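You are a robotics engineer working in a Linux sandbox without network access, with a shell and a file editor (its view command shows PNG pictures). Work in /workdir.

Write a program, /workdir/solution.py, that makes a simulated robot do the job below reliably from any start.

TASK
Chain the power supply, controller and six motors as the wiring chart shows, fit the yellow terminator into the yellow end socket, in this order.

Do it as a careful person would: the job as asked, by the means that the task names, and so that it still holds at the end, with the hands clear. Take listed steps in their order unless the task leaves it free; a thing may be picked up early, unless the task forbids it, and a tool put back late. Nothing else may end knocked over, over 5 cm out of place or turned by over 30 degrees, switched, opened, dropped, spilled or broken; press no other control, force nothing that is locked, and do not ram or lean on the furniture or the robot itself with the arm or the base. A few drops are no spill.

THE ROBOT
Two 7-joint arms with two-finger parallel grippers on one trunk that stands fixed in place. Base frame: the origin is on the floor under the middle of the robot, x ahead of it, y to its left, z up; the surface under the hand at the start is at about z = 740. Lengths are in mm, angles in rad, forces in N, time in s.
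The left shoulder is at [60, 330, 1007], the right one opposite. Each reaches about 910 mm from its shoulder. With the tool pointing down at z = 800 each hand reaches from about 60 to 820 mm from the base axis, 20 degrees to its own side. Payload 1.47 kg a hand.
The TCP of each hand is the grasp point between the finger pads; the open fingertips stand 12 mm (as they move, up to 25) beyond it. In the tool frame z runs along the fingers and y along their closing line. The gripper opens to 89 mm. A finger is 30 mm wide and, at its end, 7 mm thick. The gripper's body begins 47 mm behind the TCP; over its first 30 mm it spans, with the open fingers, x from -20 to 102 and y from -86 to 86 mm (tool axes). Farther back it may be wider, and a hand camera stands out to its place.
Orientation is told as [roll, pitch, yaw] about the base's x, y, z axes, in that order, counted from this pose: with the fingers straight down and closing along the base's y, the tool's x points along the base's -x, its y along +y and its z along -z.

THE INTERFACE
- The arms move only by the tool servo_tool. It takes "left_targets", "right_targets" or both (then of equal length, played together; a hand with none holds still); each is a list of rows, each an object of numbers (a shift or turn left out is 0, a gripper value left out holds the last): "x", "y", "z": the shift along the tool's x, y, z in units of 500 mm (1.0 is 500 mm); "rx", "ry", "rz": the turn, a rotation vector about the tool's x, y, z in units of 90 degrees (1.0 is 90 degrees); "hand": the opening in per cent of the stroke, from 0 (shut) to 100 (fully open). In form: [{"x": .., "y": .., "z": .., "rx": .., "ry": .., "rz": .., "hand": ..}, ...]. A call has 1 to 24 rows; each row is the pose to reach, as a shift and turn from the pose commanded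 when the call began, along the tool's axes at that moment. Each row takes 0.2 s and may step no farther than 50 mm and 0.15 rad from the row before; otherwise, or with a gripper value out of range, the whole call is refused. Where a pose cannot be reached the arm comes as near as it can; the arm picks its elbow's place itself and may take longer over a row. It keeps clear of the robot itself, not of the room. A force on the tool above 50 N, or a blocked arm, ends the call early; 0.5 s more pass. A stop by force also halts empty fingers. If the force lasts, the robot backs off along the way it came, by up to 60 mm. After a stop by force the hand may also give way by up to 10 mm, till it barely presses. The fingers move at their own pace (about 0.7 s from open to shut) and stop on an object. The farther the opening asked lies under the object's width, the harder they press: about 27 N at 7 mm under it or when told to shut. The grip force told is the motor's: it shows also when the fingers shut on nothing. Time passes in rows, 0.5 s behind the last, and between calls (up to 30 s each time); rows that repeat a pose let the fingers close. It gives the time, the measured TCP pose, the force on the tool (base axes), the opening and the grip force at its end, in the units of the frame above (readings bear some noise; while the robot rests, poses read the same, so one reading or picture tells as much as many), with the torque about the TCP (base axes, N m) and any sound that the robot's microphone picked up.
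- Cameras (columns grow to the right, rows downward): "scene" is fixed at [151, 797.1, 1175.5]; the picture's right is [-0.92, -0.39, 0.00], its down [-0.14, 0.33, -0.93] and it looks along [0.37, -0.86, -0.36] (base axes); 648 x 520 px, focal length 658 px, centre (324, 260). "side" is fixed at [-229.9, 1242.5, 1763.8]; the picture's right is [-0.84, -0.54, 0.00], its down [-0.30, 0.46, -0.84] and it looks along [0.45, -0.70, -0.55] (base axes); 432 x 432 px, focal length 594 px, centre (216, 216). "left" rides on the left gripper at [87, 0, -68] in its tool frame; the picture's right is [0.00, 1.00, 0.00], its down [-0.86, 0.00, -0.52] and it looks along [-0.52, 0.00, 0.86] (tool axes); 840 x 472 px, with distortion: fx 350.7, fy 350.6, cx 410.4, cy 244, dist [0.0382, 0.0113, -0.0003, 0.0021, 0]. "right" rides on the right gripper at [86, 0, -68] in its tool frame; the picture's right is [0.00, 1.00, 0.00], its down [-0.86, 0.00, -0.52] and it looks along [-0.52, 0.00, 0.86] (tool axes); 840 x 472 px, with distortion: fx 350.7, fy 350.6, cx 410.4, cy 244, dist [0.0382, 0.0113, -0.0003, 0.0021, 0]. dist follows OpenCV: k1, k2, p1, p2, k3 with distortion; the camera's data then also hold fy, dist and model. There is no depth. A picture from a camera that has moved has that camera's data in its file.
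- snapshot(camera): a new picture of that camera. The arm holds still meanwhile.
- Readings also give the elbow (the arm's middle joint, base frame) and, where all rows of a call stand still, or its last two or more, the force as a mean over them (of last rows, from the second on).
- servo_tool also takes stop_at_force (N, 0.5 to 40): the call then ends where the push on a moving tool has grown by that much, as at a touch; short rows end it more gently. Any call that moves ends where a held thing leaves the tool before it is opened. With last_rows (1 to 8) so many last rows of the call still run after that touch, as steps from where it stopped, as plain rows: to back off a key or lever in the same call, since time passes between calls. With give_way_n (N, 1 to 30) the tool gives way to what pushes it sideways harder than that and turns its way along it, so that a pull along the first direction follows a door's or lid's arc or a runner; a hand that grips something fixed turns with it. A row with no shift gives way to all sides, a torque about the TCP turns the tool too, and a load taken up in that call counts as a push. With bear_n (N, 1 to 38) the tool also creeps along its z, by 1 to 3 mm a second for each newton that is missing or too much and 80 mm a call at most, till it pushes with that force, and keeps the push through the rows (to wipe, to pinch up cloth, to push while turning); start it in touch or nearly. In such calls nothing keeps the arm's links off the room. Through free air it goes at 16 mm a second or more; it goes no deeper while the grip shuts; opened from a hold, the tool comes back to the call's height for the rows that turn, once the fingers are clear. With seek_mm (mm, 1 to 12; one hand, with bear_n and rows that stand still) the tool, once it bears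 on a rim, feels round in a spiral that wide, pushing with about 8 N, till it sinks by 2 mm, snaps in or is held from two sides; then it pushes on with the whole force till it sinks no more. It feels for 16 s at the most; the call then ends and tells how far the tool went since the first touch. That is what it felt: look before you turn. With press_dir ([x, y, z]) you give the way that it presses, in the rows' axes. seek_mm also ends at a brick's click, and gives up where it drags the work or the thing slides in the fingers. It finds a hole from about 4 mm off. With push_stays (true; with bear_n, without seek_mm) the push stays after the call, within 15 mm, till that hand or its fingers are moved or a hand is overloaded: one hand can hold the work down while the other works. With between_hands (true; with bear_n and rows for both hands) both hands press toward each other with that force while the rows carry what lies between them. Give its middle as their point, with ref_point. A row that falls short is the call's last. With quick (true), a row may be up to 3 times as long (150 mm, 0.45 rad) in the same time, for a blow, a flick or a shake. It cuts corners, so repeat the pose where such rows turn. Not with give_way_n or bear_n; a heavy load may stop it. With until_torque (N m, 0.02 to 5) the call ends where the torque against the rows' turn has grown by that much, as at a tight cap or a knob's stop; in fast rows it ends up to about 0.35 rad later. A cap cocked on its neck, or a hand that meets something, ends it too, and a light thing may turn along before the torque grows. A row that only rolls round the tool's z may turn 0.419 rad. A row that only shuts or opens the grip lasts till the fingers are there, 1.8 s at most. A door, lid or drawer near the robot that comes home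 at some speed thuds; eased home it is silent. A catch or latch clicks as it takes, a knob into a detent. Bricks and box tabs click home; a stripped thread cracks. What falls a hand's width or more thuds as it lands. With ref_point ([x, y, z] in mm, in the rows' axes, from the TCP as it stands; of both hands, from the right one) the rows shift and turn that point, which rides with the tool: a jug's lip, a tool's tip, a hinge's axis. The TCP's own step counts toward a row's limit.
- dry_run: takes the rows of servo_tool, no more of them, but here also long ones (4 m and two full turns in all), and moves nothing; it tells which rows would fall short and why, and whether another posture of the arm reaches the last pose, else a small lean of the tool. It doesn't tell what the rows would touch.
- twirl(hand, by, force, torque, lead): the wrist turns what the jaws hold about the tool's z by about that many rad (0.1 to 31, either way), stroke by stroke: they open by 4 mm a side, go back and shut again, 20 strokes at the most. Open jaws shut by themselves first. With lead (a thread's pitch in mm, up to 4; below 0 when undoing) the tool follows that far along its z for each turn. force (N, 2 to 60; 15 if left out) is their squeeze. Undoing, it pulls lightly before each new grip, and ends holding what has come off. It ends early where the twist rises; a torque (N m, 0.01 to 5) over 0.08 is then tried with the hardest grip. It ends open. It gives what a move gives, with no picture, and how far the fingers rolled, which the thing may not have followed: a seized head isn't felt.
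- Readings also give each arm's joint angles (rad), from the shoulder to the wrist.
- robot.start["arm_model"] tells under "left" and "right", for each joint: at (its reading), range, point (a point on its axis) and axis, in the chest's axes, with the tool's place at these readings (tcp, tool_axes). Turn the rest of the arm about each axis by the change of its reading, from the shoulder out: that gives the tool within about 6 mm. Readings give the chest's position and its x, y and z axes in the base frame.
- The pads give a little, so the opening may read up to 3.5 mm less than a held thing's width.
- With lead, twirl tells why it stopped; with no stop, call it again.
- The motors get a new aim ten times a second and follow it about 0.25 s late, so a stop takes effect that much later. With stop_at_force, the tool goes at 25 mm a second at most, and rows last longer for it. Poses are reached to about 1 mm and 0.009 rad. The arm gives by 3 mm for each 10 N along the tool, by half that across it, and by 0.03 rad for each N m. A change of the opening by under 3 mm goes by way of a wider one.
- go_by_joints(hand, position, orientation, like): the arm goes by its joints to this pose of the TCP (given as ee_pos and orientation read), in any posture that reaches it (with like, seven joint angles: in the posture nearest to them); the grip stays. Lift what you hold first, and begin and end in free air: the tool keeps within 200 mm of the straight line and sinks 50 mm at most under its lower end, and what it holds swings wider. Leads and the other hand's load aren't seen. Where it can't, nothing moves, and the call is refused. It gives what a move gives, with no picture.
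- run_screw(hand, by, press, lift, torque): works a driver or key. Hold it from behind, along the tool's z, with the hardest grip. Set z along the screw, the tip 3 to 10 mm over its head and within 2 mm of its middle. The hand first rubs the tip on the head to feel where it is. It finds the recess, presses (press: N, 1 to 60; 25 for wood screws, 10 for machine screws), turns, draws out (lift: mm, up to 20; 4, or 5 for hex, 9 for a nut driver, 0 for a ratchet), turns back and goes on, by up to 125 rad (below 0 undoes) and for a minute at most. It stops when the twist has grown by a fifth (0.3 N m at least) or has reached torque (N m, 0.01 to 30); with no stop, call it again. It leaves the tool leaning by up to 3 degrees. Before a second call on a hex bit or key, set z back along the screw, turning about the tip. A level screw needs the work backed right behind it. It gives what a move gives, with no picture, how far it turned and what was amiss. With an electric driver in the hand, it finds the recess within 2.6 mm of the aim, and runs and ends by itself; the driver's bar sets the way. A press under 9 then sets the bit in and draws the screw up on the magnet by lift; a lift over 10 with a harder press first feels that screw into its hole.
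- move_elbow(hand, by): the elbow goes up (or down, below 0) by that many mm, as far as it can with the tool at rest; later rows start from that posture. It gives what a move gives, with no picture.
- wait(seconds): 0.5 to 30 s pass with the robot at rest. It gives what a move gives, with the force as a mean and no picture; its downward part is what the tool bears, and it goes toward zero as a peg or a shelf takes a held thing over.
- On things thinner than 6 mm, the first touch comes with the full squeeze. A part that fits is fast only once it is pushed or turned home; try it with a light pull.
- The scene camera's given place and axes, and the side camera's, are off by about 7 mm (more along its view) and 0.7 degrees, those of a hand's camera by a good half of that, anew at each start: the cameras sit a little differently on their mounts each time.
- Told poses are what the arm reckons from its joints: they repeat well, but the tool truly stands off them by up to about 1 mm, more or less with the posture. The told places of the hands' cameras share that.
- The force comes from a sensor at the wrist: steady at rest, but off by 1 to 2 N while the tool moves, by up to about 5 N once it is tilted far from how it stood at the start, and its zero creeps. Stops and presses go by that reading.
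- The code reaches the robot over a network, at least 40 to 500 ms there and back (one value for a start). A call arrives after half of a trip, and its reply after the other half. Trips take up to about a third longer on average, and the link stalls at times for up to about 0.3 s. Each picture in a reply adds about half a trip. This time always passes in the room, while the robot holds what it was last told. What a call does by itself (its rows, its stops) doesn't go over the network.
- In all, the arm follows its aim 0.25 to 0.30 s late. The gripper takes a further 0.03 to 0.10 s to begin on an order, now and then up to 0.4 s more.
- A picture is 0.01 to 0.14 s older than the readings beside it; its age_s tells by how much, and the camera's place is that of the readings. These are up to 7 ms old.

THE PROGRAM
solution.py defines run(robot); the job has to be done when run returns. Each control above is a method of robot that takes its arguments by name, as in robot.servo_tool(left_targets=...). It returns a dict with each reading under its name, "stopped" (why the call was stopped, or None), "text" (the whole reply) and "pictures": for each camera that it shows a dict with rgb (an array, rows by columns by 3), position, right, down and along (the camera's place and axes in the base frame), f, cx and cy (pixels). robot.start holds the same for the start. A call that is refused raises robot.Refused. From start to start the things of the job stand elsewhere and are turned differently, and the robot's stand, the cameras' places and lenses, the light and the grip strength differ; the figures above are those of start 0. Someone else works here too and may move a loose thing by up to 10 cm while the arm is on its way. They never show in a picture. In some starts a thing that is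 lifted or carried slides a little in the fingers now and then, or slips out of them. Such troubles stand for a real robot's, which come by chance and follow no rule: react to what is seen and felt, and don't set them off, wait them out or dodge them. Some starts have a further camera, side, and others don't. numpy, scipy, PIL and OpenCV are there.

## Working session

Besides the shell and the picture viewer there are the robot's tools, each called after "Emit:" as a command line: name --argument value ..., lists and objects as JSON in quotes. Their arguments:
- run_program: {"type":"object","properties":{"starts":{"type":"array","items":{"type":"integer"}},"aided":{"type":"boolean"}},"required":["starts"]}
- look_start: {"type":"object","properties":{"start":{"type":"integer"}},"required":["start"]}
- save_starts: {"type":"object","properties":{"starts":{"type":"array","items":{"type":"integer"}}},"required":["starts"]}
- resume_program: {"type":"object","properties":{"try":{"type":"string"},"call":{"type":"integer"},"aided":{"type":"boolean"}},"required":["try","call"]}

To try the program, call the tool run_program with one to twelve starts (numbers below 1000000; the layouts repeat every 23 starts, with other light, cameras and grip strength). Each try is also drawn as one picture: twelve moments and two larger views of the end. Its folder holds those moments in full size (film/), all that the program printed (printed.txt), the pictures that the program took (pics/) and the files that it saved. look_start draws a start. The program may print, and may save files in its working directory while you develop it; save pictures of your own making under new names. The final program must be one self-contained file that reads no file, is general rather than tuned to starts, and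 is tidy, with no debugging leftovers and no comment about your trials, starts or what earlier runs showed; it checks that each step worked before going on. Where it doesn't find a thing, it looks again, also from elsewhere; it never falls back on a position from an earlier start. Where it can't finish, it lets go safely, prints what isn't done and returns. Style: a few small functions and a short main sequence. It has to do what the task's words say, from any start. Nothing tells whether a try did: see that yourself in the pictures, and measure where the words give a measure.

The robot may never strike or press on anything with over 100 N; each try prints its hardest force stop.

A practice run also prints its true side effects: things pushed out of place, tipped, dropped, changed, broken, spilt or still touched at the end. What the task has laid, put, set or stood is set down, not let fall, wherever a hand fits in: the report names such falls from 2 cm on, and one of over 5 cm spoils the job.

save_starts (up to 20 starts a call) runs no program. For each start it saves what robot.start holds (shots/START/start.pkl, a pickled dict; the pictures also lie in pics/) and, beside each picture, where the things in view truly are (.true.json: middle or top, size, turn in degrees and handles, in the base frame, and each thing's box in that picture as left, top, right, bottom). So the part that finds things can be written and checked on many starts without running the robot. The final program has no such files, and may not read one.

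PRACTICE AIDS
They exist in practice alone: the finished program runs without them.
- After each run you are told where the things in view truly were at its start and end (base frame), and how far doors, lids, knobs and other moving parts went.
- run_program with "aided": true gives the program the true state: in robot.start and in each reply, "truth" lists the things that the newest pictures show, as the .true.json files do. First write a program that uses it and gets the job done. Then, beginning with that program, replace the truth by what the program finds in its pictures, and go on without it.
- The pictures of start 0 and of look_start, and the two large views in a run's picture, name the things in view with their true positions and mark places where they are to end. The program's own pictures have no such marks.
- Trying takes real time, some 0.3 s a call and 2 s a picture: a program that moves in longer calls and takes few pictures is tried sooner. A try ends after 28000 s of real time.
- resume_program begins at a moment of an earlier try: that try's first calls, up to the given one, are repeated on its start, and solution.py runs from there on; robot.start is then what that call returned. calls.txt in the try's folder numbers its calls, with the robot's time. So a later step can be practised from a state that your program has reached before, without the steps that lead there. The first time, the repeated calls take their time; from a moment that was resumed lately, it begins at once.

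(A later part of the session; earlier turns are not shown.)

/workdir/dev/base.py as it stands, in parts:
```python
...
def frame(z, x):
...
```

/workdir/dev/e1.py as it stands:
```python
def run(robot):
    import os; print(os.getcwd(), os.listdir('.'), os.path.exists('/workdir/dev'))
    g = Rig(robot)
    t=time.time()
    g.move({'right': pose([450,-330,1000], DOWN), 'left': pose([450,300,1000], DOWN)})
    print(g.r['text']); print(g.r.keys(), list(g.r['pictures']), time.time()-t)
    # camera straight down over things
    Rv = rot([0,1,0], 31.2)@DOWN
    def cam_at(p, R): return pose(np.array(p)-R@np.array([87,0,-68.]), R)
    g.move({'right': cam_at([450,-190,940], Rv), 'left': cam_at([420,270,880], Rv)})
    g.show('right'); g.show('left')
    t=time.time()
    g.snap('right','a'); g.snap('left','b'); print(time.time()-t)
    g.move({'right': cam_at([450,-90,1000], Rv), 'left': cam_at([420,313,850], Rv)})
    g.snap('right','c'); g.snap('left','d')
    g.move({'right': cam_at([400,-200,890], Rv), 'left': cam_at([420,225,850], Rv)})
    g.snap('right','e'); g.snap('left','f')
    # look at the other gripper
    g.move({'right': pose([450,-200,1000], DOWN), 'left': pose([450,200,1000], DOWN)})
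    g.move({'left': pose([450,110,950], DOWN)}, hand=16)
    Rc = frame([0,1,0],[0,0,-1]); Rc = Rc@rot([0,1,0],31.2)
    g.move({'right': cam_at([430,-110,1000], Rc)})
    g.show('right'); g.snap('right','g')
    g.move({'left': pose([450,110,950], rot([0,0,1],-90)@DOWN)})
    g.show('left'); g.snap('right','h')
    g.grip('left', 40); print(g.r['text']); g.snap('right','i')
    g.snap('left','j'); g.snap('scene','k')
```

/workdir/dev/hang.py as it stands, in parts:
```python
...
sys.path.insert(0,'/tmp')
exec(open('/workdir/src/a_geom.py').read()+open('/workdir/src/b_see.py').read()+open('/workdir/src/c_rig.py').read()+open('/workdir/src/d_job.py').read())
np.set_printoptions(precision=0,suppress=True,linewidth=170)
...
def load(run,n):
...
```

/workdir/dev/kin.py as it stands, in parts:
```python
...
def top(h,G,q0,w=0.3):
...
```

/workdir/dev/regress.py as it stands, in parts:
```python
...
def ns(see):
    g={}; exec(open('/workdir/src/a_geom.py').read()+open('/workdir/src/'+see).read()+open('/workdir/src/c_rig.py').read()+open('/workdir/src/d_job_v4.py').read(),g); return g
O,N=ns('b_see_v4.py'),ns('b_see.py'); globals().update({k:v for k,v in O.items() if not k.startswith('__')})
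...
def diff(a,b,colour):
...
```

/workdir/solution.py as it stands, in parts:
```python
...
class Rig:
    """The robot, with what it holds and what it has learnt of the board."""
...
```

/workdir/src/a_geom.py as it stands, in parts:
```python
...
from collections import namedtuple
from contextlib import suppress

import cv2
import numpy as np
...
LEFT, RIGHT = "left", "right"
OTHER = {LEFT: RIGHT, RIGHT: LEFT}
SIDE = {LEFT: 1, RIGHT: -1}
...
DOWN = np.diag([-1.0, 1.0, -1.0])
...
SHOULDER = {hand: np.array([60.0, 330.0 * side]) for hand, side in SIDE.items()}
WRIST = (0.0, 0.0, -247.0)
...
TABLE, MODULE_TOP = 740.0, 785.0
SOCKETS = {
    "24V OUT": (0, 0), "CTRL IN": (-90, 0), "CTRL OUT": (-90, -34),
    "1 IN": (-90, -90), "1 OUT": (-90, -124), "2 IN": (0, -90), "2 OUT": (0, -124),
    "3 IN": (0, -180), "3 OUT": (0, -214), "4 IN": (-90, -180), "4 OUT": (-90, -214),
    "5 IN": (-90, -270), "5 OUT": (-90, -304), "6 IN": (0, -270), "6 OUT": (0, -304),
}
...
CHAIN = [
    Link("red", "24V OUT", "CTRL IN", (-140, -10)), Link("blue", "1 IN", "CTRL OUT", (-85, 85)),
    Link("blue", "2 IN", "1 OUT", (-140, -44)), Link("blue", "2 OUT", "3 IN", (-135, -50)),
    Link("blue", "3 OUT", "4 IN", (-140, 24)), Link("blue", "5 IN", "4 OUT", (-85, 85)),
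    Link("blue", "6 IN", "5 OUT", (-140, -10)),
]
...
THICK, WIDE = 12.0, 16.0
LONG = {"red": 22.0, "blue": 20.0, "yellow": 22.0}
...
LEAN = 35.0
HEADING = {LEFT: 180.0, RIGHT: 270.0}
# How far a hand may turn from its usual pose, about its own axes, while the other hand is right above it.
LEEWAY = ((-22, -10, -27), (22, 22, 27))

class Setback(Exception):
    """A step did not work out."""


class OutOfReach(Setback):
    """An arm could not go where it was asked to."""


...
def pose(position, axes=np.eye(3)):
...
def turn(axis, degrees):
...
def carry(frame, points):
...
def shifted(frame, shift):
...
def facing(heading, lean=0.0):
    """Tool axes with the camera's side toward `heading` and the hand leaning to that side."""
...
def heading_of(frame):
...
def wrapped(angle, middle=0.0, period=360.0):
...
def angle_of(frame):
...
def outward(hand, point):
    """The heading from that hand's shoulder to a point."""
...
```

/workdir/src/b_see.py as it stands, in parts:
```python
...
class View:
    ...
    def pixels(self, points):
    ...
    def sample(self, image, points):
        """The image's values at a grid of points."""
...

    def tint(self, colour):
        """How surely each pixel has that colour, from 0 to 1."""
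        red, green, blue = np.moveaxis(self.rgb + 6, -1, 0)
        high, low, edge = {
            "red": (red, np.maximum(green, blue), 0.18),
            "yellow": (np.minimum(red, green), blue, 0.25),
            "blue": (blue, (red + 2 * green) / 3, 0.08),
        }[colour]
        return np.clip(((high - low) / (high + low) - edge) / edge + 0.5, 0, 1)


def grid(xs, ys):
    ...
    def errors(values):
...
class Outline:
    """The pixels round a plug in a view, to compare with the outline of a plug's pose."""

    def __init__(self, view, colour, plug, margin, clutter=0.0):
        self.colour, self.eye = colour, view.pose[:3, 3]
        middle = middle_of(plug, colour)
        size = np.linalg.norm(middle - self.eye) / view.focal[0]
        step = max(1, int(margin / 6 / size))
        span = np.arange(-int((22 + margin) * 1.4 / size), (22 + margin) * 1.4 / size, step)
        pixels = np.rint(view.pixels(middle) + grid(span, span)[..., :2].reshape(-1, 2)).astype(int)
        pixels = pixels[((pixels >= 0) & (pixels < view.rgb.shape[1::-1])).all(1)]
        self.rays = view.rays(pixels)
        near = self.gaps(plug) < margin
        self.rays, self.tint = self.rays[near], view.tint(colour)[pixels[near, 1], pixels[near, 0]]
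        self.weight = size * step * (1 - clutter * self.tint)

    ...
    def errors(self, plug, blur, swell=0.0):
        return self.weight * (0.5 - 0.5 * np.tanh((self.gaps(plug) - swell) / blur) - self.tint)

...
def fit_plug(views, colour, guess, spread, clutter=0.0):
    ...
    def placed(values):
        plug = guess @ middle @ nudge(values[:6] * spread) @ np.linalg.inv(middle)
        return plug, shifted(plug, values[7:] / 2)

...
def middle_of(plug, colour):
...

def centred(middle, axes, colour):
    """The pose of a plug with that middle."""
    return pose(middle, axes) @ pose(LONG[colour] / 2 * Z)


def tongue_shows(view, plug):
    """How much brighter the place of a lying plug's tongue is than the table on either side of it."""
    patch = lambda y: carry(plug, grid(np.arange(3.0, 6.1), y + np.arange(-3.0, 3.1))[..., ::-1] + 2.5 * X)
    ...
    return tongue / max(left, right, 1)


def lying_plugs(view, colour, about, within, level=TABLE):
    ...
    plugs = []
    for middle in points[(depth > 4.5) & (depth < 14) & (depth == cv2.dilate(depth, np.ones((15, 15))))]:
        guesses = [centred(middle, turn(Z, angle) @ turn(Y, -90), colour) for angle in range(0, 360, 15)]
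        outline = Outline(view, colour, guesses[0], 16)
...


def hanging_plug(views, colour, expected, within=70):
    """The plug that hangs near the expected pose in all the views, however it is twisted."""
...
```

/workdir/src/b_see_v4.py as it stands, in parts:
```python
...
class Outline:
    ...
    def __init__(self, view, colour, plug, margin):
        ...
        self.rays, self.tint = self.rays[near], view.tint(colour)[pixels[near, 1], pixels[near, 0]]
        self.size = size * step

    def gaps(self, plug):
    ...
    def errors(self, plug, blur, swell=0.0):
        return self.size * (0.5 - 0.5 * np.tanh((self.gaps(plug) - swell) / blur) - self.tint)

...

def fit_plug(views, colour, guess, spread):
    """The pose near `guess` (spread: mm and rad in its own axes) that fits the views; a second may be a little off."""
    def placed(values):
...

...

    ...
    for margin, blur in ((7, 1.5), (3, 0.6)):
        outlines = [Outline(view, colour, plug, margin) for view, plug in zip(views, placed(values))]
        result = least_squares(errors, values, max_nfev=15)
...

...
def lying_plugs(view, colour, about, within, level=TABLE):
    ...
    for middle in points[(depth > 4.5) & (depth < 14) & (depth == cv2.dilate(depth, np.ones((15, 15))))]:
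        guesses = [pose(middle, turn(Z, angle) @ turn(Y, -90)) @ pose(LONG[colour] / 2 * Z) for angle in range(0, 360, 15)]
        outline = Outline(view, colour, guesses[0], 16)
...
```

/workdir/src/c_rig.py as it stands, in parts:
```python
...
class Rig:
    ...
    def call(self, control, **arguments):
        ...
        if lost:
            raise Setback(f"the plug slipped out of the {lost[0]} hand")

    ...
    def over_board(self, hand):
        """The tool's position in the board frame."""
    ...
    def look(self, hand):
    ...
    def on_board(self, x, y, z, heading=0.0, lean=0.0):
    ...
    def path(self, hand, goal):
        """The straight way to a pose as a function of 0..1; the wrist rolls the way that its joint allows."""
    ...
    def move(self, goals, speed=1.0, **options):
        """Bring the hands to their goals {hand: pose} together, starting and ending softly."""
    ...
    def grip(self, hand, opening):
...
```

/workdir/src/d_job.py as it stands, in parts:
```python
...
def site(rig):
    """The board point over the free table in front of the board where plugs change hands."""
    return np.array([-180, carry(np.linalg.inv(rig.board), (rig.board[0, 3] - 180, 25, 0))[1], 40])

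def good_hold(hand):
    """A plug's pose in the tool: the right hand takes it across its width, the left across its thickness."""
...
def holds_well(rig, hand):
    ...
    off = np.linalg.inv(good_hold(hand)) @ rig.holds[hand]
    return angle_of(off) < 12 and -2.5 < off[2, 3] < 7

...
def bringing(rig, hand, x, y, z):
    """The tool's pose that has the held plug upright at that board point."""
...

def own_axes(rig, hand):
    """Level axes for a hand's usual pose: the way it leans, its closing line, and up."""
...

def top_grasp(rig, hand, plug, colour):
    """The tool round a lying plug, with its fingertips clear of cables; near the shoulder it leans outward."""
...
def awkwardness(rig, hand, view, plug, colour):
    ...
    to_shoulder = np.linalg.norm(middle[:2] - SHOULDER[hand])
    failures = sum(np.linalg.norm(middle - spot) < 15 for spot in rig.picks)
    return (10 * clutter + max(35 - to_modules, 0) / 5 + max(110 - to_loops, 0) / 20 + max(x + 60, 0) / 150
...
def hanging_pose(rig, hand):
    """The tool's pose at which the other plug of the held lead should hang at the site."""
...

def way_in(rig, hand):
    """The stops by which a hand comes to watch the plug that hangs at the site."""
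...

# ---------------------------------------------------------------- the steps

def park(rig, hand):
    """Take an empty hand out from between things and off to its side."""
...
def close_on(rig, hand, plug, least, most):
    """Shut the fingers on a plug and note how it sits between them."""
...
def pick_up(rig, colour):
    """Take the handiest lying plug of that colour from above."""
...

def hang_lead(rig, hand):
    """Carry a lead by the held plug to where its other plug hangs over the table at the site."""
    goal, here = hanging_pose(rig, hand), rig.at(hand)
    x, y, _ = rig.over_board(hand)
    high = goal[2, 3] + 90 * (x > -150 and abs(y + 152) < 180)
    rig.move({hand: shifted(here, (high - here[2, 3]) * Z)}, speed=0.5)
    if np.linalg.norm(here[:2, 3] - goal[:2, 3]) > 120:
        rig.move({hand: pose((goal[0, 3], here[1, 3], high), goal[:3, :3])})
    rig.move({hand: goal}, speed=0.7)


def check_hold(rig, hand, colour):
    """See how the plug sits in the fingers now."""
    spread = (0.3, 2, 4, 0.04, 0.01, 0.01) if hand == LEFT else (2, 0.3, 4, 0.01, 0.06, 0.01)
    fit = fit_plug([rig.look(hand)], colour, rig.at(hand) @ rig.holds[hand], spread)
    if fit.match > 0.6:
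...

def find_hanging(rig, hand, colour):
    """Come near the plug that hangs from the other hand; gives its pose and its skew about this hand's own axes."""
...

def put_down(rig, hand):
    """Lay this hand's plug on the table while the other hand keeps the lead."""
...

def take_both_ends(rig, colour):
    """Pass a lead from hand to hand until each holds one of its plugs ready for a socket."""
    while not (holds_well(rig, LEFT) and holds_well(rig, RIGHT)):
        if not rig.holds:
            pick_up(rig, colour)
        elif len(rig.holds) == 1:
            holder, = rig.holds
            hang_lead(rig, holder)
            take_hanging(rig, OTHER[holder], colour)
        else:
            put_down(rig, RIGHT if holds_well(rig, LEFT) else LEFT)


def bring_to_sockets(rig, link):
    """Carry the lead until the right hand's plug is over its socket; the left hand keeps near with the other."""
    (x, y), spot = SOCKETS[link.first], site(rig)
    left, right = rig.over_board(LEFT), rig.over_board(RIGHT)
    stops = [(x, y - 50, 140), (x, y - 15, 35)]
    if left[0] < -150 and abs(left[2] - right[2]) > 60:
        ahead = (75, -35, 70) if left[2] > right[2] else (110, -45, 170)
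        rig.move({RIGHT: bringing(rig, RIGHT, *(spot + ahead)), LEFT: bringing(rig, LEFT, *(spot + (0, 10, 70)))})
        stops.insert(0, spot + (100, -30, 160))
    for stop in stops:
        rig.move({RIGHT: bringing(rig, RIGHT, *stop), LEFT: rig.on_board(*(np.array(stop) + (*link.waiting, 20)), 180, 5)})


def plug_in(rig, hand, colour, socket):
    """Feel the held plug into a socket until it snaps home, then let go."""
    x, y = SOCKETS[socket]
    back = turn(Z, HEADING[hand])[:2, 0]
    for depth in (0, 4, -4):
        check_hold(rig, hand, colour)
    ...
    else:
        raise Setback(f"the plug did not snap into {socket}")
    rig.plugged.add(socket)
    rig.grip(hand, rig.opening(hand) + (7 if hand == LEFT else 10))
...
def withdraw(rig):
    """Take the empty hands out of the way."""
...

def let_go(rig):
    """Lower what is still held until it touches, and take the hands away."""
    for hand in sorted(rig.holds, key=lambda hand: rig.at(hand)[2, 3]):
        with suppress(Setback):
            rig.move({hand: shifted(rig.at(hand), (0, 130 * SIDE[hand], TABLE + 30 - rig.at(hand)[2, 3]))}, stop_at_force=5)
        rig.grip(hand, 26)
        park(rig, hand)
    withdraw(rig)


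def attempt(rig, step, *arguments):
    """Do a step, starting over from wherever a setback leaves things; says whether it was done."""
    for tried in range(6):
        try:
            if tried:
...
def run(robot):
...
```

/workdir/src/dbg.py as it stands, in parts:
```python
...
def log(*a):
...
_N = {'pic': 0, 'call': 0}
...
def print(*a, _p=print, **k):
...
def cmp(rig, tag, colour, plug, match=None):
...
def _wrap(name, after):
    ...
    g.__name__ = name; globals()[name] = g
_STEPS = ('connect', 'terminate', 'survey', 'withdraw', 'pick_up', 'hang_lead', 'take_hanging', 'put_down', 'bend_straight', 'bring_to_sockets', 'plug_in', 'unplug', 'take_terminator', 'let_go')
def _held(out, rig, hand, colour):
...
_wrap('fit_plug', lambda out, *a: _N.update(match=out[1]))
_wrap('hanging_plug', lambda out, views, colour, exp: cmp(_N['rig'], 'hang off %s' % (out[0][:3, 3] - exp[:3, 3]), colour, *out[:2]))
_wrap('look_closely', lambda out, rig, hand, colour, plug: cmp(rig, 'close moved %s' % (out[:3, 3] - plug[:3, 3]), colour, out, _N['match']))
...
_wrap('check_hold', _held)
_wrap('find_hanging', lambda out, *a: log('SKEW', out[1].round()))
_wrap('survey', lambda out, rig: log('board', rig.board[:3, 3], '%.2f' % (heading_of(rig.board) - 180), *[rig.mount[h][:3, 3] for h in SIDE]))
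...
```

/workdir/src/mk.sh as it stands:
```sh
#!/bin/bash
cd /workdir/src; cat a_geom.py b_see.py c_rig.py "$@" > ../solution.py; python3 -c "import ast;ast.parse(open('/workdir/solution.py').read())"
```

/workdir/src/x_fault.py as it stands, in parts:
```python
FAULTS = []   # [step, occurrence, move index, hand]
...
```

```bash
cd /workdir; python3 - <<'E'
import json,glob,numpy as np
for s in range(23):
    T={}
    for f in glob.glob('/workdir/shots/%d/pics/*.true.json'%s):
        d=json.load(open(f)); t=d if isinstance(d,list) else d.get('things',d)
        for x in t: T[(x['name'],tuple(x['centre']))]=x
    if s==0: print(sorted({k[0] for k in T}))
    print(s,[ (k[0][:6],[round(v) for v in k[1][:2]]) for k in T if 'yellow' in k[0] or 'termin' in k[0]], 'leads x',sorted(round(k[1][0]) for k in T if 'lead' in k[0]),'y',sorted(round(k[1][1]) for k in T if 'lead' in k[0]))
E
ls runs | grep 008 | tr '\n' ' '; cat src/e8.py; grep -h -i 'board' runs/008_start*/printed.txt runs/008_start*/log.txt 2>/dev/null | head -12
```

```text
['blue lead', 'blue plug', 'red lead', 'red plug']
0 [] leads x [383, 477, 520, 526, 529, 531] y [-311, -308, 160, 193, 259, 323]
1 [] leads x [340, 352, 419, 421, 479, 488] y [-399, -334, 147, 236, 237, 348]
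2 [] leads x [393, 395, 400, 473, 495, 571] y [-299, -212, 252, 340, 383, 428]
3 [] leads x [460, 482, 505, 554, 592, 611] y [-243, -177, 305, 332, 391, 406]
4 [] leads x [394, 398, 401, 513, 522, 542] y [-283, -270, 203, 217, 289, 313]
5 [] leads x [550, 579, 581, 610, 682, 685] y [-312, -294, 186, 264, 347, 415]
6 [] leads x [500, 532, 572, 614, 625, 680] y [-257, -179, 284, 315, 412, 427]
7 [] leads x [458, 489, 535, 536, 542, 564] y [-318, -253, 204, 280, 331, 356]
8 [] leads x [442, 447, 447, 537, 541, 568] y [-289, -215, 244, 272, 302, 375]
9 [] leads x [404, 441, 507, 530, 533, 563] y [-333, -269, 142, 217, 296, 338]
10 [] leads x [436, 462, 482, 514, 542, 580] y [-183, -171, 347, 356, 407, 451]
11 [] leads x [444, 454, 478, 486, 497, 574] y [-304, -299, 188, 195, 221, 288]
12 [] leads x [352, 374, 384, 457, 465, 495] y [-281, -189, 300, 305, 355, 408]
13 [] leads x [487, 574, 596, 626, 653, 660] y [-273, -204, 253, 338, 357, 429]
14 [] leads x [386, 399, 400, 447, 545, 560] y [-310, -267, 206, 236, 316, 393]
15 [] leads x [337, 431, 451, 477, 506, 511] y [-436, -373, 143, 180, 227, 302]
16 [] leads x [405, 410, 416, 491, 534, 541] y [-323, -232, 200, 210, 292, 338]
17 [] leads x [595, 605, 606, 656, 685, 720] y [-300, -296, 167, 223, 258, 307]
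18 [] leads x [387, 400, 430, 446, 471, 503] y [-266, -169, 270, 314, 333, 411]
19 [] leads x [396, 400, 403, 477, 502, 535] y [-174, -155, 340, 391, 435, 491]
20 [] leads x [452, 535, 544, 569, 590, 623] y [-284, -209, 281, 341, 391, 466]
21 [] leads x [493, 538, 560, 586, 650, 682] y [-236, -190, 250, 332, 382, 459]
22 [] leads x [410, 423, 483, 515, 525, 577] y [-280, -203, 264, 297, 329, 366]
008_start1 008_start10 008_start2 008_start3 008_start4 008_start5 008_start6 008_start7 008_start8 008_start9 def run(robot):
    rig = Rig(robot)
    survey(rig)
    log('board', rig.board[:3,3], heading_of(rig.board)-180)
    for h in OTHER: log(h, rig.mount[h][:3,3], Rotation.from_matrix(rig.mount[h][:3,:3]).as_rotvec(degrees=True))
    for l in CHAIN[:2]:
        link(rig, *l)
```

```bash
cd /workdir; cp src/b_see_v4.py src/b_see.py; python3 - <<'E'
s=open('src/b_see.py').read()
def rep(a,b):
    global s
    assert s.count(a)==1,(s.count(a),a); s=s.replace(a,b)
rep('''    def tint(self, colour):
        """How surely each pixel has that colour, from 0 to 1."""''','''    def tint(self, colour, gain=1.0):
        """How surely each pixel has that colour, from 0 to 1."""''')
rep("np.clip(((high - low) / (high + low) - edge) / edge + 0.5, 0, 1)","np.clip(gain * (high - low) / (high + low) / edge - 0.5, 0, 1)")
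rep('''    """The pixels round a plug in a view, to compare with the outline of a plug's pose."""

    def __init__(self, view, colour, plug, margin):''','''    """The pixels round a plug in a view, to compare with the outline of a plug's pose.

    A lenient outline allows for glare on the plug and for things of its colour behind it."""

    def __init__(self, view, colour, plug, margin, lenient=False):''')
rep("view.tint(colour)[pixels[near, 1], pixels[near, 0]]","view.tint(colour, 1 + 0.6 * lenient)[pixels[near, 1], pixels[near, 0]]")
rep("        self.size = size * step\n","        self.weight = size * step * (1 - 0.5 * lenient * self.tint)\n")
rep("return self.size * (0.5","return self.weight * (0.5")
rep('''def fit_plug(views, colour, guess, spread):
    """The pose near `guess` (spread: mm and rad in its own axes) that fits the views; a second may be a little off."""''',
'''def fit_plug(views, colour, guess, spread, lenient=False):
    """The pose near `guess` (spread: mm and rad in its own axes) that fits the views; a third may be a little off."""''')
rep("        return plug, shifted(plug, values[7:] / 2)","        return plug, plug, shifted(plug, values[7:] / 2)")
rep("Outline(view, colour, plug, margin) for view","Outline(view, colour, plug, margin, lenient) for view")
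rep('''def tongue_shows(''','''def centred(middle, axes, colour):
    """The pose of a plug with that middle."""
    return pose(middle, axes) @ pose(LONG[colour] / 2 * Z)


def tongue_shows(''')
rep("guesses = [pose(middle, turn(Z, angle) @ turn(Y, -90)) @ pose(LONG[colour] / 2 * Z) for angle in range(0, 360, 15)]","guesses = [centred(middle, turn(Z, angle) @ turn(Y, -90), colour) for angle in range(0, 360, 15)]")
s=s[:s.index("def hanging_plug(")]+'''def hanging_plug(views, colour, place, within=70):
    """The plug that hangs near that place in all the views, however it is twisted or tilted."""
    span = np.arange(-within, within + 1.0, 2)
    shifts = np.concatenate([grid(span, span) + height * Z for height in span[span > -46]])
    points, depths = place + shifts, []
    for view in views:
        depth = cv2.distanceTransform((view.tint(colour) > 0.5).astype(np.uint8), cv2.DIST_L2, 5)
        size = np.linalg.norm(points - view.pose[:3, 3], axis=-1) / view.focal[0]
        depths.append(np.minimum(view.sample(depth, points) * size, 7))
    score = np.min(depths, 0) + np.mean(depths, 0) - np.linalg.norm(shifts, axis=-1) / 25
    middle, spread = points.reshape(-1, 3)[score.argmax()], (5, 5, 5, 0.25, 0.25, 0.15)
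    guesses = [centred(middle, turn(Z, twist) @ DOWN, colour) for twist in range(0, 180, 30)]
    best = min((fit_plug(views, colour, guess, spread) for guess in guesses), key=lambda fit: fit.misfit)
    if best.match > 0.87 and best.plug[2, 2] < -0.93:
        return best
    outlines = [Outline(view, colour, guesses[0], 14, True) for view in views]
    tilts = [turn(turn(Z, way) @ X, tilt) for tilt in (30, 60) for way in range(0, 360, 30)]
    guesses = [best.plug] + [
        min((centred(middle, tilt @ turn(Z, twist) @ DOWN, colour) for tilt in tilts),
            key=lambda plug: sum(np.sum(outline.errors(plug, 2.0) ** 2) for outline in outlines))
        for twist in range(0, 180, 20)]
    return min((fit_plug(views, colour, guess, spread, True) for guess in guesses),
               key=lambda fit: fit.misfit + 10 * fit.plug[2, 2])


'''
open('src/b_see.py','w').write(s)

s=open('src/a_geom.py').read()
a=s.index("# How far a hand may turn"); b=s.index("\n\nclass Setback")
s=s[:a]+'''# Balls (x, y, z, radius) that cover a hand and its camera, in the tool's frame.
HAND = np.array([(0, 0, 8, 22), (0, 0, -25, 28), (0, 35, -65, 28), (0, -35, -65, 28), (-40, 0, -97, 20), (0, 0, -110, 45),
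                 (0, 0, -160, 45), (0, 0, -210, 55), (0, 0, -260, 60), (90, 0, -76, 25), (62, 0, -105, 18)])
'''+s[b:]
open('src/a_geom.py','w').write(s)

s=open('src/d_job.py').read()
def cut(a,b,new):
    global s
    i=s.index(a); j=s.index(b,i); s=s[:i]+new+s[j:]
rep("25, 0))[1], 40])","25, 0))[1], 95])")
rep('''    return angle_of(off) < 12 and -2.5 < off[2, 3] < 7''','''    return 7 < np.degrees(np.arctan2(*rig.holds[hand][::2, 2])) < 45 and angle_of(off) < 29 and -3.5 < off[2, 3] < 7''')
cut("def own_axes(","def top_grasp(","")
cut("def way_in(","# ---------------------------------------------------------------- the steps",'''def around(hand, colour, middle, axes):
    """The tool with those axes round a plug's middle."""
    return pose(middle, axes) @ pose(-middle_of(good_hold(hand), colour))


def way_in(hand, colour, place):
    """The stops by which a hand comes to watch a plug that hangs at that place."""
    heading = HEADING[hand] + 35 * (hand == RIGHT)
    watch = around(hand, colour, place + turn(Z, heading) @ (68, 0, 55), facing(heading, LEAN))
    return pose(place + (0, 250 * SIDE[hand], 135), facing(HEADING[hand])), watch @ pose(55 * Y), watch


def rolled(tool, middle, by, place):
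    """A hand's upright pose once the plug that hangs from it has been turned and brought to that place."""
    return pose(place + turn(Z, by) @ (tool[:3, 3] - middle), facing(heading_of(tool) + by))


def roll_home(rig, holder):
    """By how much a hand has to roll to get back to its hanging pose."""
    return np.diff(wrapped(np.array([heading_of(rig.at(holder)), heading_of(hanging_pose(rig, holder))]), -40 * SIDE[holder]))[0]


def leeway(rig, hand, grasp, holder_poses):
    """The least margin (mm or degrees) that a grasp in the air leaves to the other hand, things and the arms' limits."""
    balls, radii, wrist = carry(grasp, HAND[:, :3]), HAND[:, 3], carry(grasp, WRIST)
    to_holder = min((np.linalg.norm(balls[:, None] - carry(tool, HAND[:, :3]), axis=-1) - radii - radii[:, None]).min()
                    for tool in holder_poses)
    x, _, z = carry(np.linalg.inv(rig.board), balls).T
    to_things = np.minimum(z + MODULE_TOP - TABLE, np.hypot(np.maximum(-105 - x, 0), np.maximum(z - 95, 0))) - radii
    span = np.linalg.norm(wrist - (*SHOULDER[hand], SHOULDER_HEIGHT))
    holder_span = max(np.linalg.norm(carry(tool, WRIST) - (*SHOULDER[OTHER[hand]], SHOULDER_HEIGHT)) for tool in holder_poses)
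    bend = wrapped(np.degrees(np.arctan2(grasp[1, 2], grasp[0, 2])) - outward(hand, wrist))
    yaw = wrapped(heading_of(grasp) - HEADING[hand])
    return min(to_holder - 15, to_things.min(), span - 255, 690 - max(span, holder_span), wrist[0] - 75,
               2 * (bend - 15), 2 * (yaw + 36), 2 * (55 - yaw), 100 * (-grasp[2, 2] - 0.1))


Plan = namedtuple("Plan", "effort holder_pose place plug grasp")


def plans_to_take(rig, hand, colour, plug, reluctance):
    """The ways to take a hanging plug, as it is or after the other hand has turned and shifted it."""
    holder, middle, home = OTHER[hand], middle_of(plug, colour), roll_home(rig, OTHER[hand])
    tool, spot = rig.at(holder), carry(rig.board, site(rig) + 10 * Z)
    rolls = np.arange(-160, 161, 10) - wrapped(heading_of(tool) + 40 * SIDE[holder])
    places = spot, spot + (max(400 - spot[0], 0), 0, 45)
    changes = [(reluctance + abs(by) / 200 + index, by, place) for by in rolls for index, place in enumerate(places)]
    offset = min(np.linalg.norm(middle - place) for place in places)
    for effort, by, place in [(max(offset - 25, 0) / 8, 0, middle)] + changes:
        holder_poses = [rolled(tool, middle, each, place) for each in np.linspace(by, home if abs(home - by) > 60 else by, 7)]
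        if place is middle:
            holder_poses[0] = tool
        for flip, pivot in product((0, 180), (0, 11, 22)):
            axes = turn(Z, by) @ plug[:3, :3] @ turn(Z, flip)
            grasp = around(hand, colour, place, axes @ good_hold(hand)[:3, :3].T @ turn(Y, pivot))
            skew = angle_of(facing(HEADING[hand], LEAN).T @ grasp[:3, :3])
            margin = leeway(rig, hand, grasp, holder_poses) if skew < 75 else -1
            if margin > 0:
                yield Plan(effort + skew / 22 + pivot / 15 + max(15 - margin, 0) / 8,
                           holder_poses[0], place, centred(place, axes, colour), grasp)


''')
cut("def hang_lead(","def check_hold(",'''def hang_lead(rig, hand):
    """Carry a lead by the held plug to where its other plug hangs over the table at the site."""
    goal, here = hanging_pose(rig, hand), rig.at(hand)
    x, y, _ = rig.over_board(hand)
    high = min(goal[2, 3] + 40, TABLE + 305 + 90 * (x > -150 and abs(y + 152) < 180))
    if np.linalg.norm(here[:2, 3] - goal[:2, 3]) > 120:
        drawn_in = np.clip(goal[0, 3] - here[0, 3], -40, 0) * X
        rig.move({hand: shifted(here, (high - here[2, 3]) * Z + drawn_in)}, speed=0.5)
        rig.move({hand: pose((goal[0, 3], here[1, 3], high), goal[:3, :3])})
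    else:
        rig.move({hand: shifted(here, (goal[2, 3] - here[2, 3]) * Z)}, speed=0.5)
    rig.move({hand: goal}, speed=0.7)


''')
cut("def find_hanging(","def put_down(",'''def find_hanging(rig, hand, colour, place):
    """Come near the plug that hangs from the other hand and measure it from three sides."""
    outside, *stops = way_in(hand, colour, place)
    rig.move({hand: outside}, opening=60)
    views = [rig.look(OTHER[hand])]
    for stop in stops:
        rig.move({hand: stop})
        views.insert(0, rig.look(hand))
    return hanging_plug(views, colour, place)


def present_plug(rig, hand, colour):
    """Turn the lead that hangs from the other hand until its plug is handy; gives the plan to take it, or None."""
    place = carry(rig.board, site(rig) + 10 * Z)
    for reluctance in (0.6, 1.2, 2, 4, 50):
        plug, match, _ = find_hanging(rig, hand, colour, place)
        plan = min(plans_to_take(rig, hand, colour, plug, reluctance), key=lambda plan: plan.effort, default=None)
        if match > 0.5 and plan and np.allclose(plan.holder_pose, rig.at(OTHER[hand])):
            return plan
        for stop in way_in(hand, colour, place)[1::-1]:
            rig.move({hand: stop})
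        if match <= 0.5 or not plan:
            return None
        rig.move({OTHER[hand]: plan.holder_pose}, speed=0.7)
        place = plan.place


def take_hanging(rig, hand, colour):
    """Take the plug that hangs from the other hand so that its tip stands out of the fingers; says whether it could."""
    holder, plan = OTHER[hand], present_plug(rig, hand, colour)
    if not plan:
        return False
    back = np.cross(Z, plan.grasp[:3, 1])
    rig.move({hand: shifted(plan.grasp, 34 * back / np.linalg.norm(back))}, opening=38)
    rig.move({hand: plan.grasp}, speed=0.5)
    width = THICK if hand == LEFT else WIDE
    close_on(rig, hand, plan.plug, width, width)
    check_hold(rig, hand, colour)
    if abs(roll_home(rig, holder)) > 60:
        rig.move({holder: rolled(rig.at(holder), plan.place, roll_home(rig, holder), plan.place)}, speed=0.7)
    return True


''')
cut("def take_both_ends(","def plug_in(",'''def take_both_ends(rig, colour):
    """Pass a lead from hand to hand until each holds one of its plugs ready for a socket."""
    for _ in range(16):
        if holds_well(rig, LEFT) and holds_well(rig, RIGHT):
            return
        if not rig.holds:
            pick_up(rig, colour)
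        elif len(rig.holds) == 2:
            put_down(rig, RIGHT if holds_well(rig, LEFT) else LEFT)
        else:
            holder, = rig.holds
            hang_lead(rig, holder)
            if not take_hanging(rig, OTHER[holder], colour):
                let_go(rig)
    raise Setback("the plugs could not be got into both hands")


def bring_to_sockets(rig, link):
    """Carry the lead until the right hand's plug is over its socket; the left hand keeps near with the other."""
    (x, y), spot = SOCKETS[link.first], site(rig)
    left, right = rig.over_board(LEFT), rig.over_board(RIGHT)
    stops = [(x, y - 50, 140), (x, y - 15, 35)]
    if abs(left[2] - right[2]) > 60:
        ahead = (75, -35, 15) if left[2] > right[2] else (110, -45, 115)
        rig.move({RIGHT: bringing(rig, RIGHT, *(spot + ahead)), LEFT: bringing(rig, LEFT, *(spot + (0, 10, 15)))})
        stops.insert(0, spot + (100, -30, 105))
    for stop in stops:
        rig.move({RIGHT: bringing(rig, RIGHT, *stop), LEFT: rig.on_board(*(np.array(stop) + (*link.waiting, 20)), 180, 5)})


''')
rep('''    else:
        raise Setback(f"the plug did not snap into {socket}")''','''    else:
        if colour != "yellow":
            rig.grip(hand, 30)
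        raise Setback(f"the plug did not snap into {socket}")''')
cut("def let_go(","def attempt(",'''def let_go(rig):
    """Lay what is still held on the table before the board, and take the hands away."""
    for hand in sorted(rig.holds, key=lambda hand: rig.at(hand)[2, 3]):
        here = rig.at(hand)
        down = shifted(here, (0, 170 * SIDE[hand], TABLE + 25 - here[2, 3]))
        with suppress(Setback):
            rig.move({hand: down}, stop_at_force=5)
        rig.picks.append(rig.at(hand)[:3, 3] - 20 * Z)
        rig.grip(hand, 26)
        park(rig, hand)
    withdraw(rig)


''')
rep("np.linalg.norm(middle - spot) < 15","np.linalg.norm(middle - spot) < 25")
open('src/d_job.py','w').write(s)

s=open('src/a_geom.py').read()
rep("from contextlib import suppress\n","from contextlib import suppress\nfrom itertools import product\n")
rep("WRIST = ","SHOULDER_HEIGHT = 1007.0\nWRIST = ")
open('src/a_geom.py','w').write(s)

s=open('src/dbg.py').read()
rep("cmp(_N['rig'], 'hang off %s' % (out[0][:3, 3] - exp[:3, 3]), colour, *out[:2]))","(cmp(_N['rig'], 'hang off %s' % (middle_of(out[0], colour) - exp), colour, *out[:2]), pickle.dump((exp, out[0]), open('hang%s.pkl' % views[0].name, 'wb'))))")
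rep("_wrap('find_hanging', lambda out, *a: log('SKEW', out[1].round()))",'''def _skew(hand, R):
    A = turn(Z, HEADING[hand]); R = min(R, R @ turn(Z, 180), key=lambda e: angle_of((facing(HEADING[hand], LEAN) @ good_hold(hand)[:3, :3]).T @ e))
    return Rotation.from_matrix(A.T @ R @ (facing(HEADING[hand], LEAN) @ good_hold(hand)[:3, :3]).T @ A).as_euler('ZXY', degrees=True).round().astype(int)
_wrap('find_hanging', lambda out, rig, hand, *a: log('SKEW', _skew(hand, out.plug[:3, :3]), 'h%.0f' % wrapped(heading_of(rig.at(OTHER[hand])), 40 * SIDE[hand])))
_wrap('present_plug', lambda out, rig, hand, colour: log('PLAN', out and 'e%.1f m%.0f' % (out.effort, leeway(rig, hand, out.grasp, [out.holder_pose]))))''')
rep("'bend_straight', ","")
open('src/dbg.py','w').write(s)
E
cat > dev/plan.py <<'E'
import sys,time
exec(''.join(open('/workdir/src/%s.py'%n).read() for n in ('a_geom','b_see','c_rig','d_job')))
np.set_printoptions(precision=0,suppress=True,linewidth=170)
class M(Rig):
    def __init__(s,B): s.board=pose((*B,785)); s.holds={}; s.p={}; s.plugged=set()
    def at(s,h): return s.p[h]
CROSS=pose((-10,0,24),turn(Y,-90))
def show(B,hand,cross,eul):
    r=M(B); holder=OTHER[hand]; r.holds[holder]=pose((10,0,24),turn(Y,90)) if cross>0 else CROSS if cross else good_hold(holder); r.p[holder]=hanging_pose(r,holder)
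    A=turn(Z,HEADING[hand]); U=facing(HEADING[hand],LEAN)@good_hold(hand)[:3,:3]
    plug=centred(carry(r.board,site(r)+10*Z),A@Rotation.from_euler('ZXY',eul,degrees=True).as_matrix()@A.T@U,'blue'); out=[]
    for rel in (0.6,1.2,2):
        p=min(plans_to_take(r,hand,'blue',plug,rel),key=lambda p:p.effort,default=None)
        if p is None: out.append('NONE'); break
        if np.allclose(p.holder_pose,r.p[holder]):
            e=Rotation.from_matrix(A.T@p.grasp[:3,:3]@facing(HEADING[hand],LEAN).T@A).as_euler('ZXY',degrees=True)
            out.append('take %s m%.0f'%(e,leeway(r,hand,p.grasp,[p.holder_pose]))); break
        out.append('h%.0f%s'%(wrapped(heading_of(p.holder_pose),-40*SIDE[holder]),'+' if p.place[2]>900 else '')); r.p[holder]=p.holder_pose; plug=p.plug
    return '%s %s'%(eul,' '.join(out))
if __name__=='__main__':
  t=time.time()
  for B in ((437,32),(687,82)):
    for hand,cross,E in ((RIGHT,0,[(0,0,0),(-12,3,5),(45,-8,50),(-70,22,-58),(-25,15,-56),(0,45,0)]),(RIGHT,1,[(0,0,0),(73,10,0),(-60,0,0)]),(RIGHT,-1,[(0,0,0),(85,0,0)]),(LEFT,0,[(0,8,0),(10,39,4),(40,55,10),(0,0,50)]),(LEFT,1,[(0,0,0),(85,0,0),(-60,0,0)]),(LEFT,-1,[(0,0,0),(85,0,0)])):
        print(B,hand[0],cross,*[show(B,hand,cross,e) for e in E],sep=' | ')
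  print(time.time()-t)
E
python3 dev/plan.py
```

```text
(437, 32) | r | 0 | (0, 0, 0) take [-0.  0. -0.] m25 | (-12, 3, 5) h-170 take [-2.  3.  5.] m18 | (45, -8, 50) h100+ take [-35.  -8.  28.] m1 | (-70, 22, -58) h80 take [ 10. -22.  36.] m4 | (-25, 15, -56) h30 take [  5. -15.  34.] m12 | (0, 45, 0) h-160+ take [20. 45.  0.] m34
(437, 32) | r | 1 | (0, 0, 0) take [-0.  0. -0.] m47 | (73, 10, 0) h20 take [ 3. 10. -0.] m25 | (-60, 0, 0) h-30 take [ 0.  0. -0.] m11
(437, 32) | r | -1 | (0, 0, 0) take [-0.  0. -0.] m41 | (85, 0, 0) h-170 take [ 5.  0. -0.] m47
(437, 32) | l | 0 | (0, 8, 0) take [-0.  8. -0.] m28 | (10, 39, 4) h70 take [-10. -39.  -4.] m21 | (40, 55, 10) h40 take [-10. -55. -10.] m36 | (0, 0, 50) h-90+ take [-0.  0. 39.] m18
(437, 32) | l | 1 | (0, 0, 0) take [-0.  0. -0.] m28 | (85, 0, 0) h0 take [-5.  0. -0.] m29 | (-60, 0, 0) h-30 take [ 0.  0. -0.] m28
(437, 32) | l | -1 | (0, 0, 0) take [-0.  0. -0.] m28 | (85, 0, 0) h180 take [-5.  0. -0.] m29
(687, 82) | r | 0 | (0, 0, 0) take [-0.  0. -0.] m25 | (-12, 3, 5) take [-12.   3.   5.] m34 | (45, -8, 50) h120 take [-15.  -8.  39.] m17 | (-70, 22, -58) h60 take [-10. -22.  36.] m20 | (-25, 15, -56) h30 take [  5. -15.  34.] m15 | (0, 45, 0) h-170 take [10. 45.  0.] m21
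(687, 82) | r | 1 | (0, 0, 0) take [-0.  0. -0.] m57 | (73, 10, 0) h20 take [ 3. 10. -0.] m19 | (-60, 0, 0) h120 take [-30.   0.   0.] m12
(687, 82) | r | -1 | (0, 0, 0) take [-0.  0. -0.] m41 | (85, 0, 0) h0 take [-5.  0.  0.] m37
(687, 82) | l | 0 | (0, 8, 0) take [-0.  8. -0.] m28 | (10, 39, 4) h-80 take [20. 39.  4.] m23 | (40, 55, 10) take [40. 55. 10.] m30 | (0, 0, 50) take [-0.  0. 39.] m18
(687, 82) | l | 1 | (0, 0, 0) take [-0.  0. -0.] m42 | (85, 0, 0) NONE | (-60, 0, 0) h-40 take [-10.   0.  -0.] m12
(687, 82) | l | -1 | (0, 0, 0) take [-0.  0. -0.] m42 | (85, 0, 0) NONE
5.961746454238892
```

```bash
cd /workdir; python3 - <<'E'
s=open('src/d_job.py').read()
def rep(a,b):
    global s
    assert s.count(a)==1,(s.count(a),a); s=s.replace(a,b)
def cut(a,b,new):
    global s
    i=s.index(a); j=s.index(b,i); s=s[:i]+new+s[j:]
rep("25, 0))[1], 95])","25, 0))[1], 85])")
rep("np.maximum(-105 - x, 0)","np.maximum(-100 - x, 0)")
rep('''    holder_span = max(np.linalg.norm(carry(tool, WRIST) - (*SHOULDER[OTHER[hand]], SHOULDER_HEIGHT)) for tool in holder_poses)
''','''    holder_span = np.linalg.norm(carry(holder_poses[0], WRIST) - (*SHOULDER[OTHER[hand]], SHOULDER_HEIGHT))
''')
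rep("690 - max(span, holder_span)","700 - max(span, holder_span)")
rep('''    places = spot, spot + (max(400 - spot[0], 0), 0, 45)
    changes = [(reluctance + abs(by) / 200 + index, by, place) for by in rolls for index, place in enumerate(places)]
''','''    places = [spot + shift for shift in (0, 60 * Z, 70 * SIDE[holder] * Y + 30 * Z, (410 - spot[0]) * X + 50 * Z)]
    changes = [(reluctance + abs(by) / 200 + np.linalg.norm(place - spot) / 120, by, place) for by in rolls for place in places]
''')
cut("def present_plug(","    back = np.cross(",'''def present_plug(rig, hand, colour):
    """Turn the lead that hangs from the other hand until its plug is handy for this one; gives the plan to take it."""
    place = carry(rig.board, site(rig) + 10 * Z)
    for reluctance in (0.6, 1.2, 2, 4, 50):
        plug, match, _ = find_hanging(rig, hand, colour, place)
        plans = list(plans_to_take(rig, hand, colour, plug, reluctance)) if match > 0.5 else []
        plan = min(plans, key=lambda plan: plan.effort, default=None)
        if plan and np.allclose(plan.holder_pose, rig.at(OTHER[hand])):
            return plan
        for stop in way_in(hand, colour, place)[1::-1]:
            rig.move({hand: stop})
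        if not plan:
            break
        rig.move({OTHER[hand]: plan.holder_pose}, speed=0.7)
        place = plan.place
    raise Setback("no way was seen to take the hanging plug")


def take_hanging(rig, hand, colour):
    """Take the plug that hangs from the other hand so that its tip stands out of the fingers."""
    holder, plan = OTHER[hand], present_plug(rig, hand, colour)
''')
rep('''plan.place)}, speed=0.7)
    return True
''','''plan.place)}, speed=0.7)
''')
rep('''            if not take_hanging(rig, OTHER[holder], colour):
                let_go(rig)
''','''            take_hanging(rig, OTHER[holder], colour)
''')
cut("def let_go(","def run(",'''def let_go(rig):
    """Lay a lead that is still held on the table before the board, and take the hands away."""
    tethered = len(rig.plugged) % 2
    if len(rig.holds) == 2 or tethered:
        rig.grip(LEFT, 24)
    withdraw(rig)
    for hand in list(rig.holds):
        hang_lead(rig, hand)
        down = shifted(rig.at(hand), (0, 170 * SIDE[hand], TABLE + 25 - rig.at(hand)[2, 3]))
        with suppress(Setback):
            rig.move({hand: down}, stop_at_force=5)
        rig.picks.append(rig.at(hand)[:3, 3] - 20 * Z)
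        rig.grip(hand, 26)
        park(rig, hand)


def attempt(rig, step, *arguments):
    """Do a step, going on from wherever a setback leaves things, or afresh if that keeps failing; says whether it was done."""
    failures = 0
    for tried in range(10):
        try:
            if failures == 2:
                failures = 0
                let_go(rig)
            elif tried:
                withdraw(rig)
            step(rig, *arguments)
            return True
        except Setback as setback:
            print(f"Setback in {step.__name__}: {setback}")
            failures += bool(rig.holds) and not isinstance(setback, Slip)
    return False


''')
open('src/d_job.py','w').write(s)
s=open('src/a_geom.py').read()
rep('''class OutOfReach(''','''class Slip(Setback):
    """A plug left the fingers."""


class OutOfReach(''')
open('src/a_geom.py','w').write(s)
s=open('src/c_rig.py').read()
rep('raise Setback(f"the plug slipped','raise Slip(f"the plug slipped')
open('src/c_rig.py','w').write(s)
E
python3 dev/plan.py
cat > dev/reach.py <<'E'
import sys; sys.path.insert(0,'/workdir/dev')
import kin
from plan import *
np.set_printoptions(precision=1,suppress=True,linewidth=170)
def span(h,G): return np.linalg.norm(carry(G,WRIST)-(*SHOULDER[h],1007))
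for B in ((687,82),(637,132),(437,32)):
    r=M(B); r.holds={h:good_hold(h) for h in SIDE}
    for l in CHAIN:
        x,y=SOCKETS[l.first]; o=[]
        for stop in ((x,y-50,140),(x,y-15,35),(x,y,0)):
            o.append('R%.0f L%.0f'%(span(RIGHT,bringing(r,RIGHT,*stop)),span(LEFT,r.on_board(*(np.array(stop)+(*l.waiting,20)),180,5))))
        print(B,l.first,o,'L%.0f'%span(LEFT,bringing(r,LEFT,*SOCKETS[l.second],0))) if B[0]>600 and l in CHAIN[::3]+CHAIN[5:6] else None
for d in (680,700,710,720,740):
    G=pose((60+(d**2-150**2)**.5*np.cos(-.9),330+(d**2-150**2)**.5*np.sin(-.9),910),facing(180,0)); print(d,round(span(LEFT,G)),kin.top(LEFT,G,np.array([.9,.6,0,1,0,1,-2.]))[1].round(1),end='; ')
E
python3 dev/reach.py
```

```text
(437, 32) | r | 0 | (0, 0, 0) take [-0.  0. -0.] m25 | (-12, 3, 5) h-170 take [-2.  3.  5.] m15 | (45, -8, 50) h-200+ take [25. -8. 28.] m16 | (-70, 22, -58) h80+ take [ 10. -22.  36.] m20 | (-25, 15, -56) h30 take [  5. -15.  34.] m11 | (0, 45, 0) h-140+ take [40. 45.  0.] m21
(437, 32) | r | 1 | (0, 0, 0) take [-0.  0. -0.] m43 | (73, 10, 0) h20 take [ 3. 10. -0.] m21 | (-60, 0, 0) h-30 take [ 0.  0. -0.] m11
(437, 32) | r | -1 | (0, 0, 0) take [-0.  0. -0.] m41 | (85, 0, 0) h-170 take [ 5.  0. -0.] m47
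(437, 32) | l | 0 | (0, 8, 0) take [-0.  8. -0.] m28 | (10, 39, 4) h70 take [-10. -39.  -4.] m21 | (40, 55, 10) h40 take [-10. -55. -10.] m36 | (0, 0, 50) h-90+ take [-0.  0. 39.] m18
(437, 32) | l | 1 | (0, 0, 0) take [-0.  0. -0.] m28 | (85, 0, 0) h0 take [-5.  0. -0.] m29 | (-60, 0, 0) h-30 take [ 0.  0. -0.] m28
(437, 32) | l | -1 | (0, 0, 0) take [-0.  0. -0.] m28 | (85, 0, 0) h180 take [-5.  0. -0.] m29
(687, 82) | r | 0 | (0, 0, 0) take [-0.  0. -0.] m25 | (-12, 3, 5) take [-12.   3.   5.] m34 | (45, -8, 50) h-200+ take [25. -8. 28.] m16 | (-70, 22, -58) h60 take [-10. -22.  36.] m20 | (-25, 15, -56) h20 take [ -5. -15.  34.] m23 | (0, 45, 0) h-170 take [10. 45.  0.] m21
(687, 82) | r | 1 | (0, 0, 0) take [-0.  0. -0.] m60 | (73, 10, 0) h20 take [ 3. 10. -0.] m34 | (-60, 0, 0) h-30 take [ 0.  0. -0.] m11
(687, 82) | r | -1 | (0, 0, 0) take [-0.  0. -0.] m41 | (85, 0, 0) h-170 take [ 5.  0. -0.] m27
(687, 82) | l | 0 | (0, 8, 0) take [-0.  8. -0.] m28 | (10, 39, 4) h-80 take [20. 39.  4.] m23 | (40, 55, 10) take [40. 55. 10.] m30 | (0, 0, 50) take [-0.  0. 39.] m18
(687, 82) | l | 1 | (0, 0, 0) take [-0.  0. -0.] m42 | (85, 0, 0) h0+ take [-5.  0. -0.] m15 | (-60, 0, 0) h-30 take [ 0.  0. -0.] m19
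(687, 82) | l | -1 | (0, 0, 0) take [-0.  0. -0.] m42 | (85, 0, 0) h180+ take [-5.  0. -0.] m15
13.25952672958374
(687, 82) 24V OUT ['R678 L588', 'R674 L545', 'R678 L534'] L457
(687, 82) 2 OUT ['R651 L691', 'R640 L647', 'R641 L634'] L638
(687, 82) 5 IN ['R562 L673', 'R540 L626', 'R537 L612'] L600
(687, 82) 6 IN ['R648 L765', 'R629 L720', 'R627 L705'] L672
(637, 132) 24V OUT ['R650 L523', 'R649 L478', 'R654 L467'] L388
(637, 132) 2 OUT ['R612 L624', 'R603 L577', 'R606 L563'] L568
(637, 132) 5 IN ['R511 L605', 'R490 L556', 'R489 L542'] L530
(637, 132) 6 IN ['R597 L697', 'R579 L650', 'R578 L635'] L603
680 680 0.1; 700 700 0.1; 710 710 0.1; 720 720 0.3; 740 740 10.4; 
```

```bash
cd /workdir; python3 - <<'E'
s=open('src/d_job.py').read()
def rep(a,b):
    global s
    assert s.count(a)==1,(s.count(a),a); s=s.replace(a,b)
rep('''        rig.move({RIGHT: bringing(rig, RIGHT, *stop), LEFT: rig.on_board(*(np.array(stop) + (*link.waiting, 20)), 180, 5)})
''','''        beside = np.array(stop) + (*link.waiting, 20)
        lean = np.interp(np.linalg.norm(carry(rig.board, beside)[:2] - SHOULDER[LEFT]), (680, 760), (5, 28))
        rig.move({RIGHT: bringing(rig, RIGHT, *stop), LEFT: rig.on_board(*beside, HEADING[LEFT], lean)})
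''')
open('src/d_job.py','w').write(s)
E
cat > src/x_test.py <<'E'

def _run(robot):
    rig = Rig(robot); _N['limit'] = 560
    attempt(rig, survey)
    key = round((rig.board[0, 3] - 437) / 50), round((rig.board[1, 3] - 32) / 50)
    B, P, H = 'bring_to_sockets', 'plug_in', 'hang_lead'
    links, faults = {
        (5, 1): ([6], [[P, 2, 1, LEFT]]),
        (0, 0): ([0], [[B, 1, 3, RIGHT]]),
        (0, 3): ([0], [[B, 1, 3, LEFT], [P, 1, 1, RIGHT]]),
        (1, 4): ([3], [[B, 1, 4, RIGHT], [B, 2, 2, LEFT]]),
        (4, 2): ([1], [[B, 1, 3, LEFT], [P, 1, 1, RIGHT]]),
        (1, 2): ([1], [[B, 1, 4, RIGHT], [H, 3, 3, LEFT]]),
        (1, 1): ([5], [[B, 1, 2, RIGHT], [P, 2, 1, LEFT]]),
    }.get(key, ([2], [[H, 1, 2, LEFT], [B, 1, 2, RIGHT]]))
    FAULTS.extend(faults); log('KEY', key)
    if all(attempt(rig, connect, CHAIN[i]) for i in links) and key in ((0, 0), (5, 1)):
        attempt(rig, terminate, "6 OUT")
    attempt(rig, let_go)
E
cd src; ./mk.sh d_job.py dbg.py x_fault.py x_test.py; cd ..; python3 -m pyflakes solution.py 2>/dev/null | head; python3 -c "import ast;ast.parse(open('solution.py').read())"
```

```text
(no output)
```

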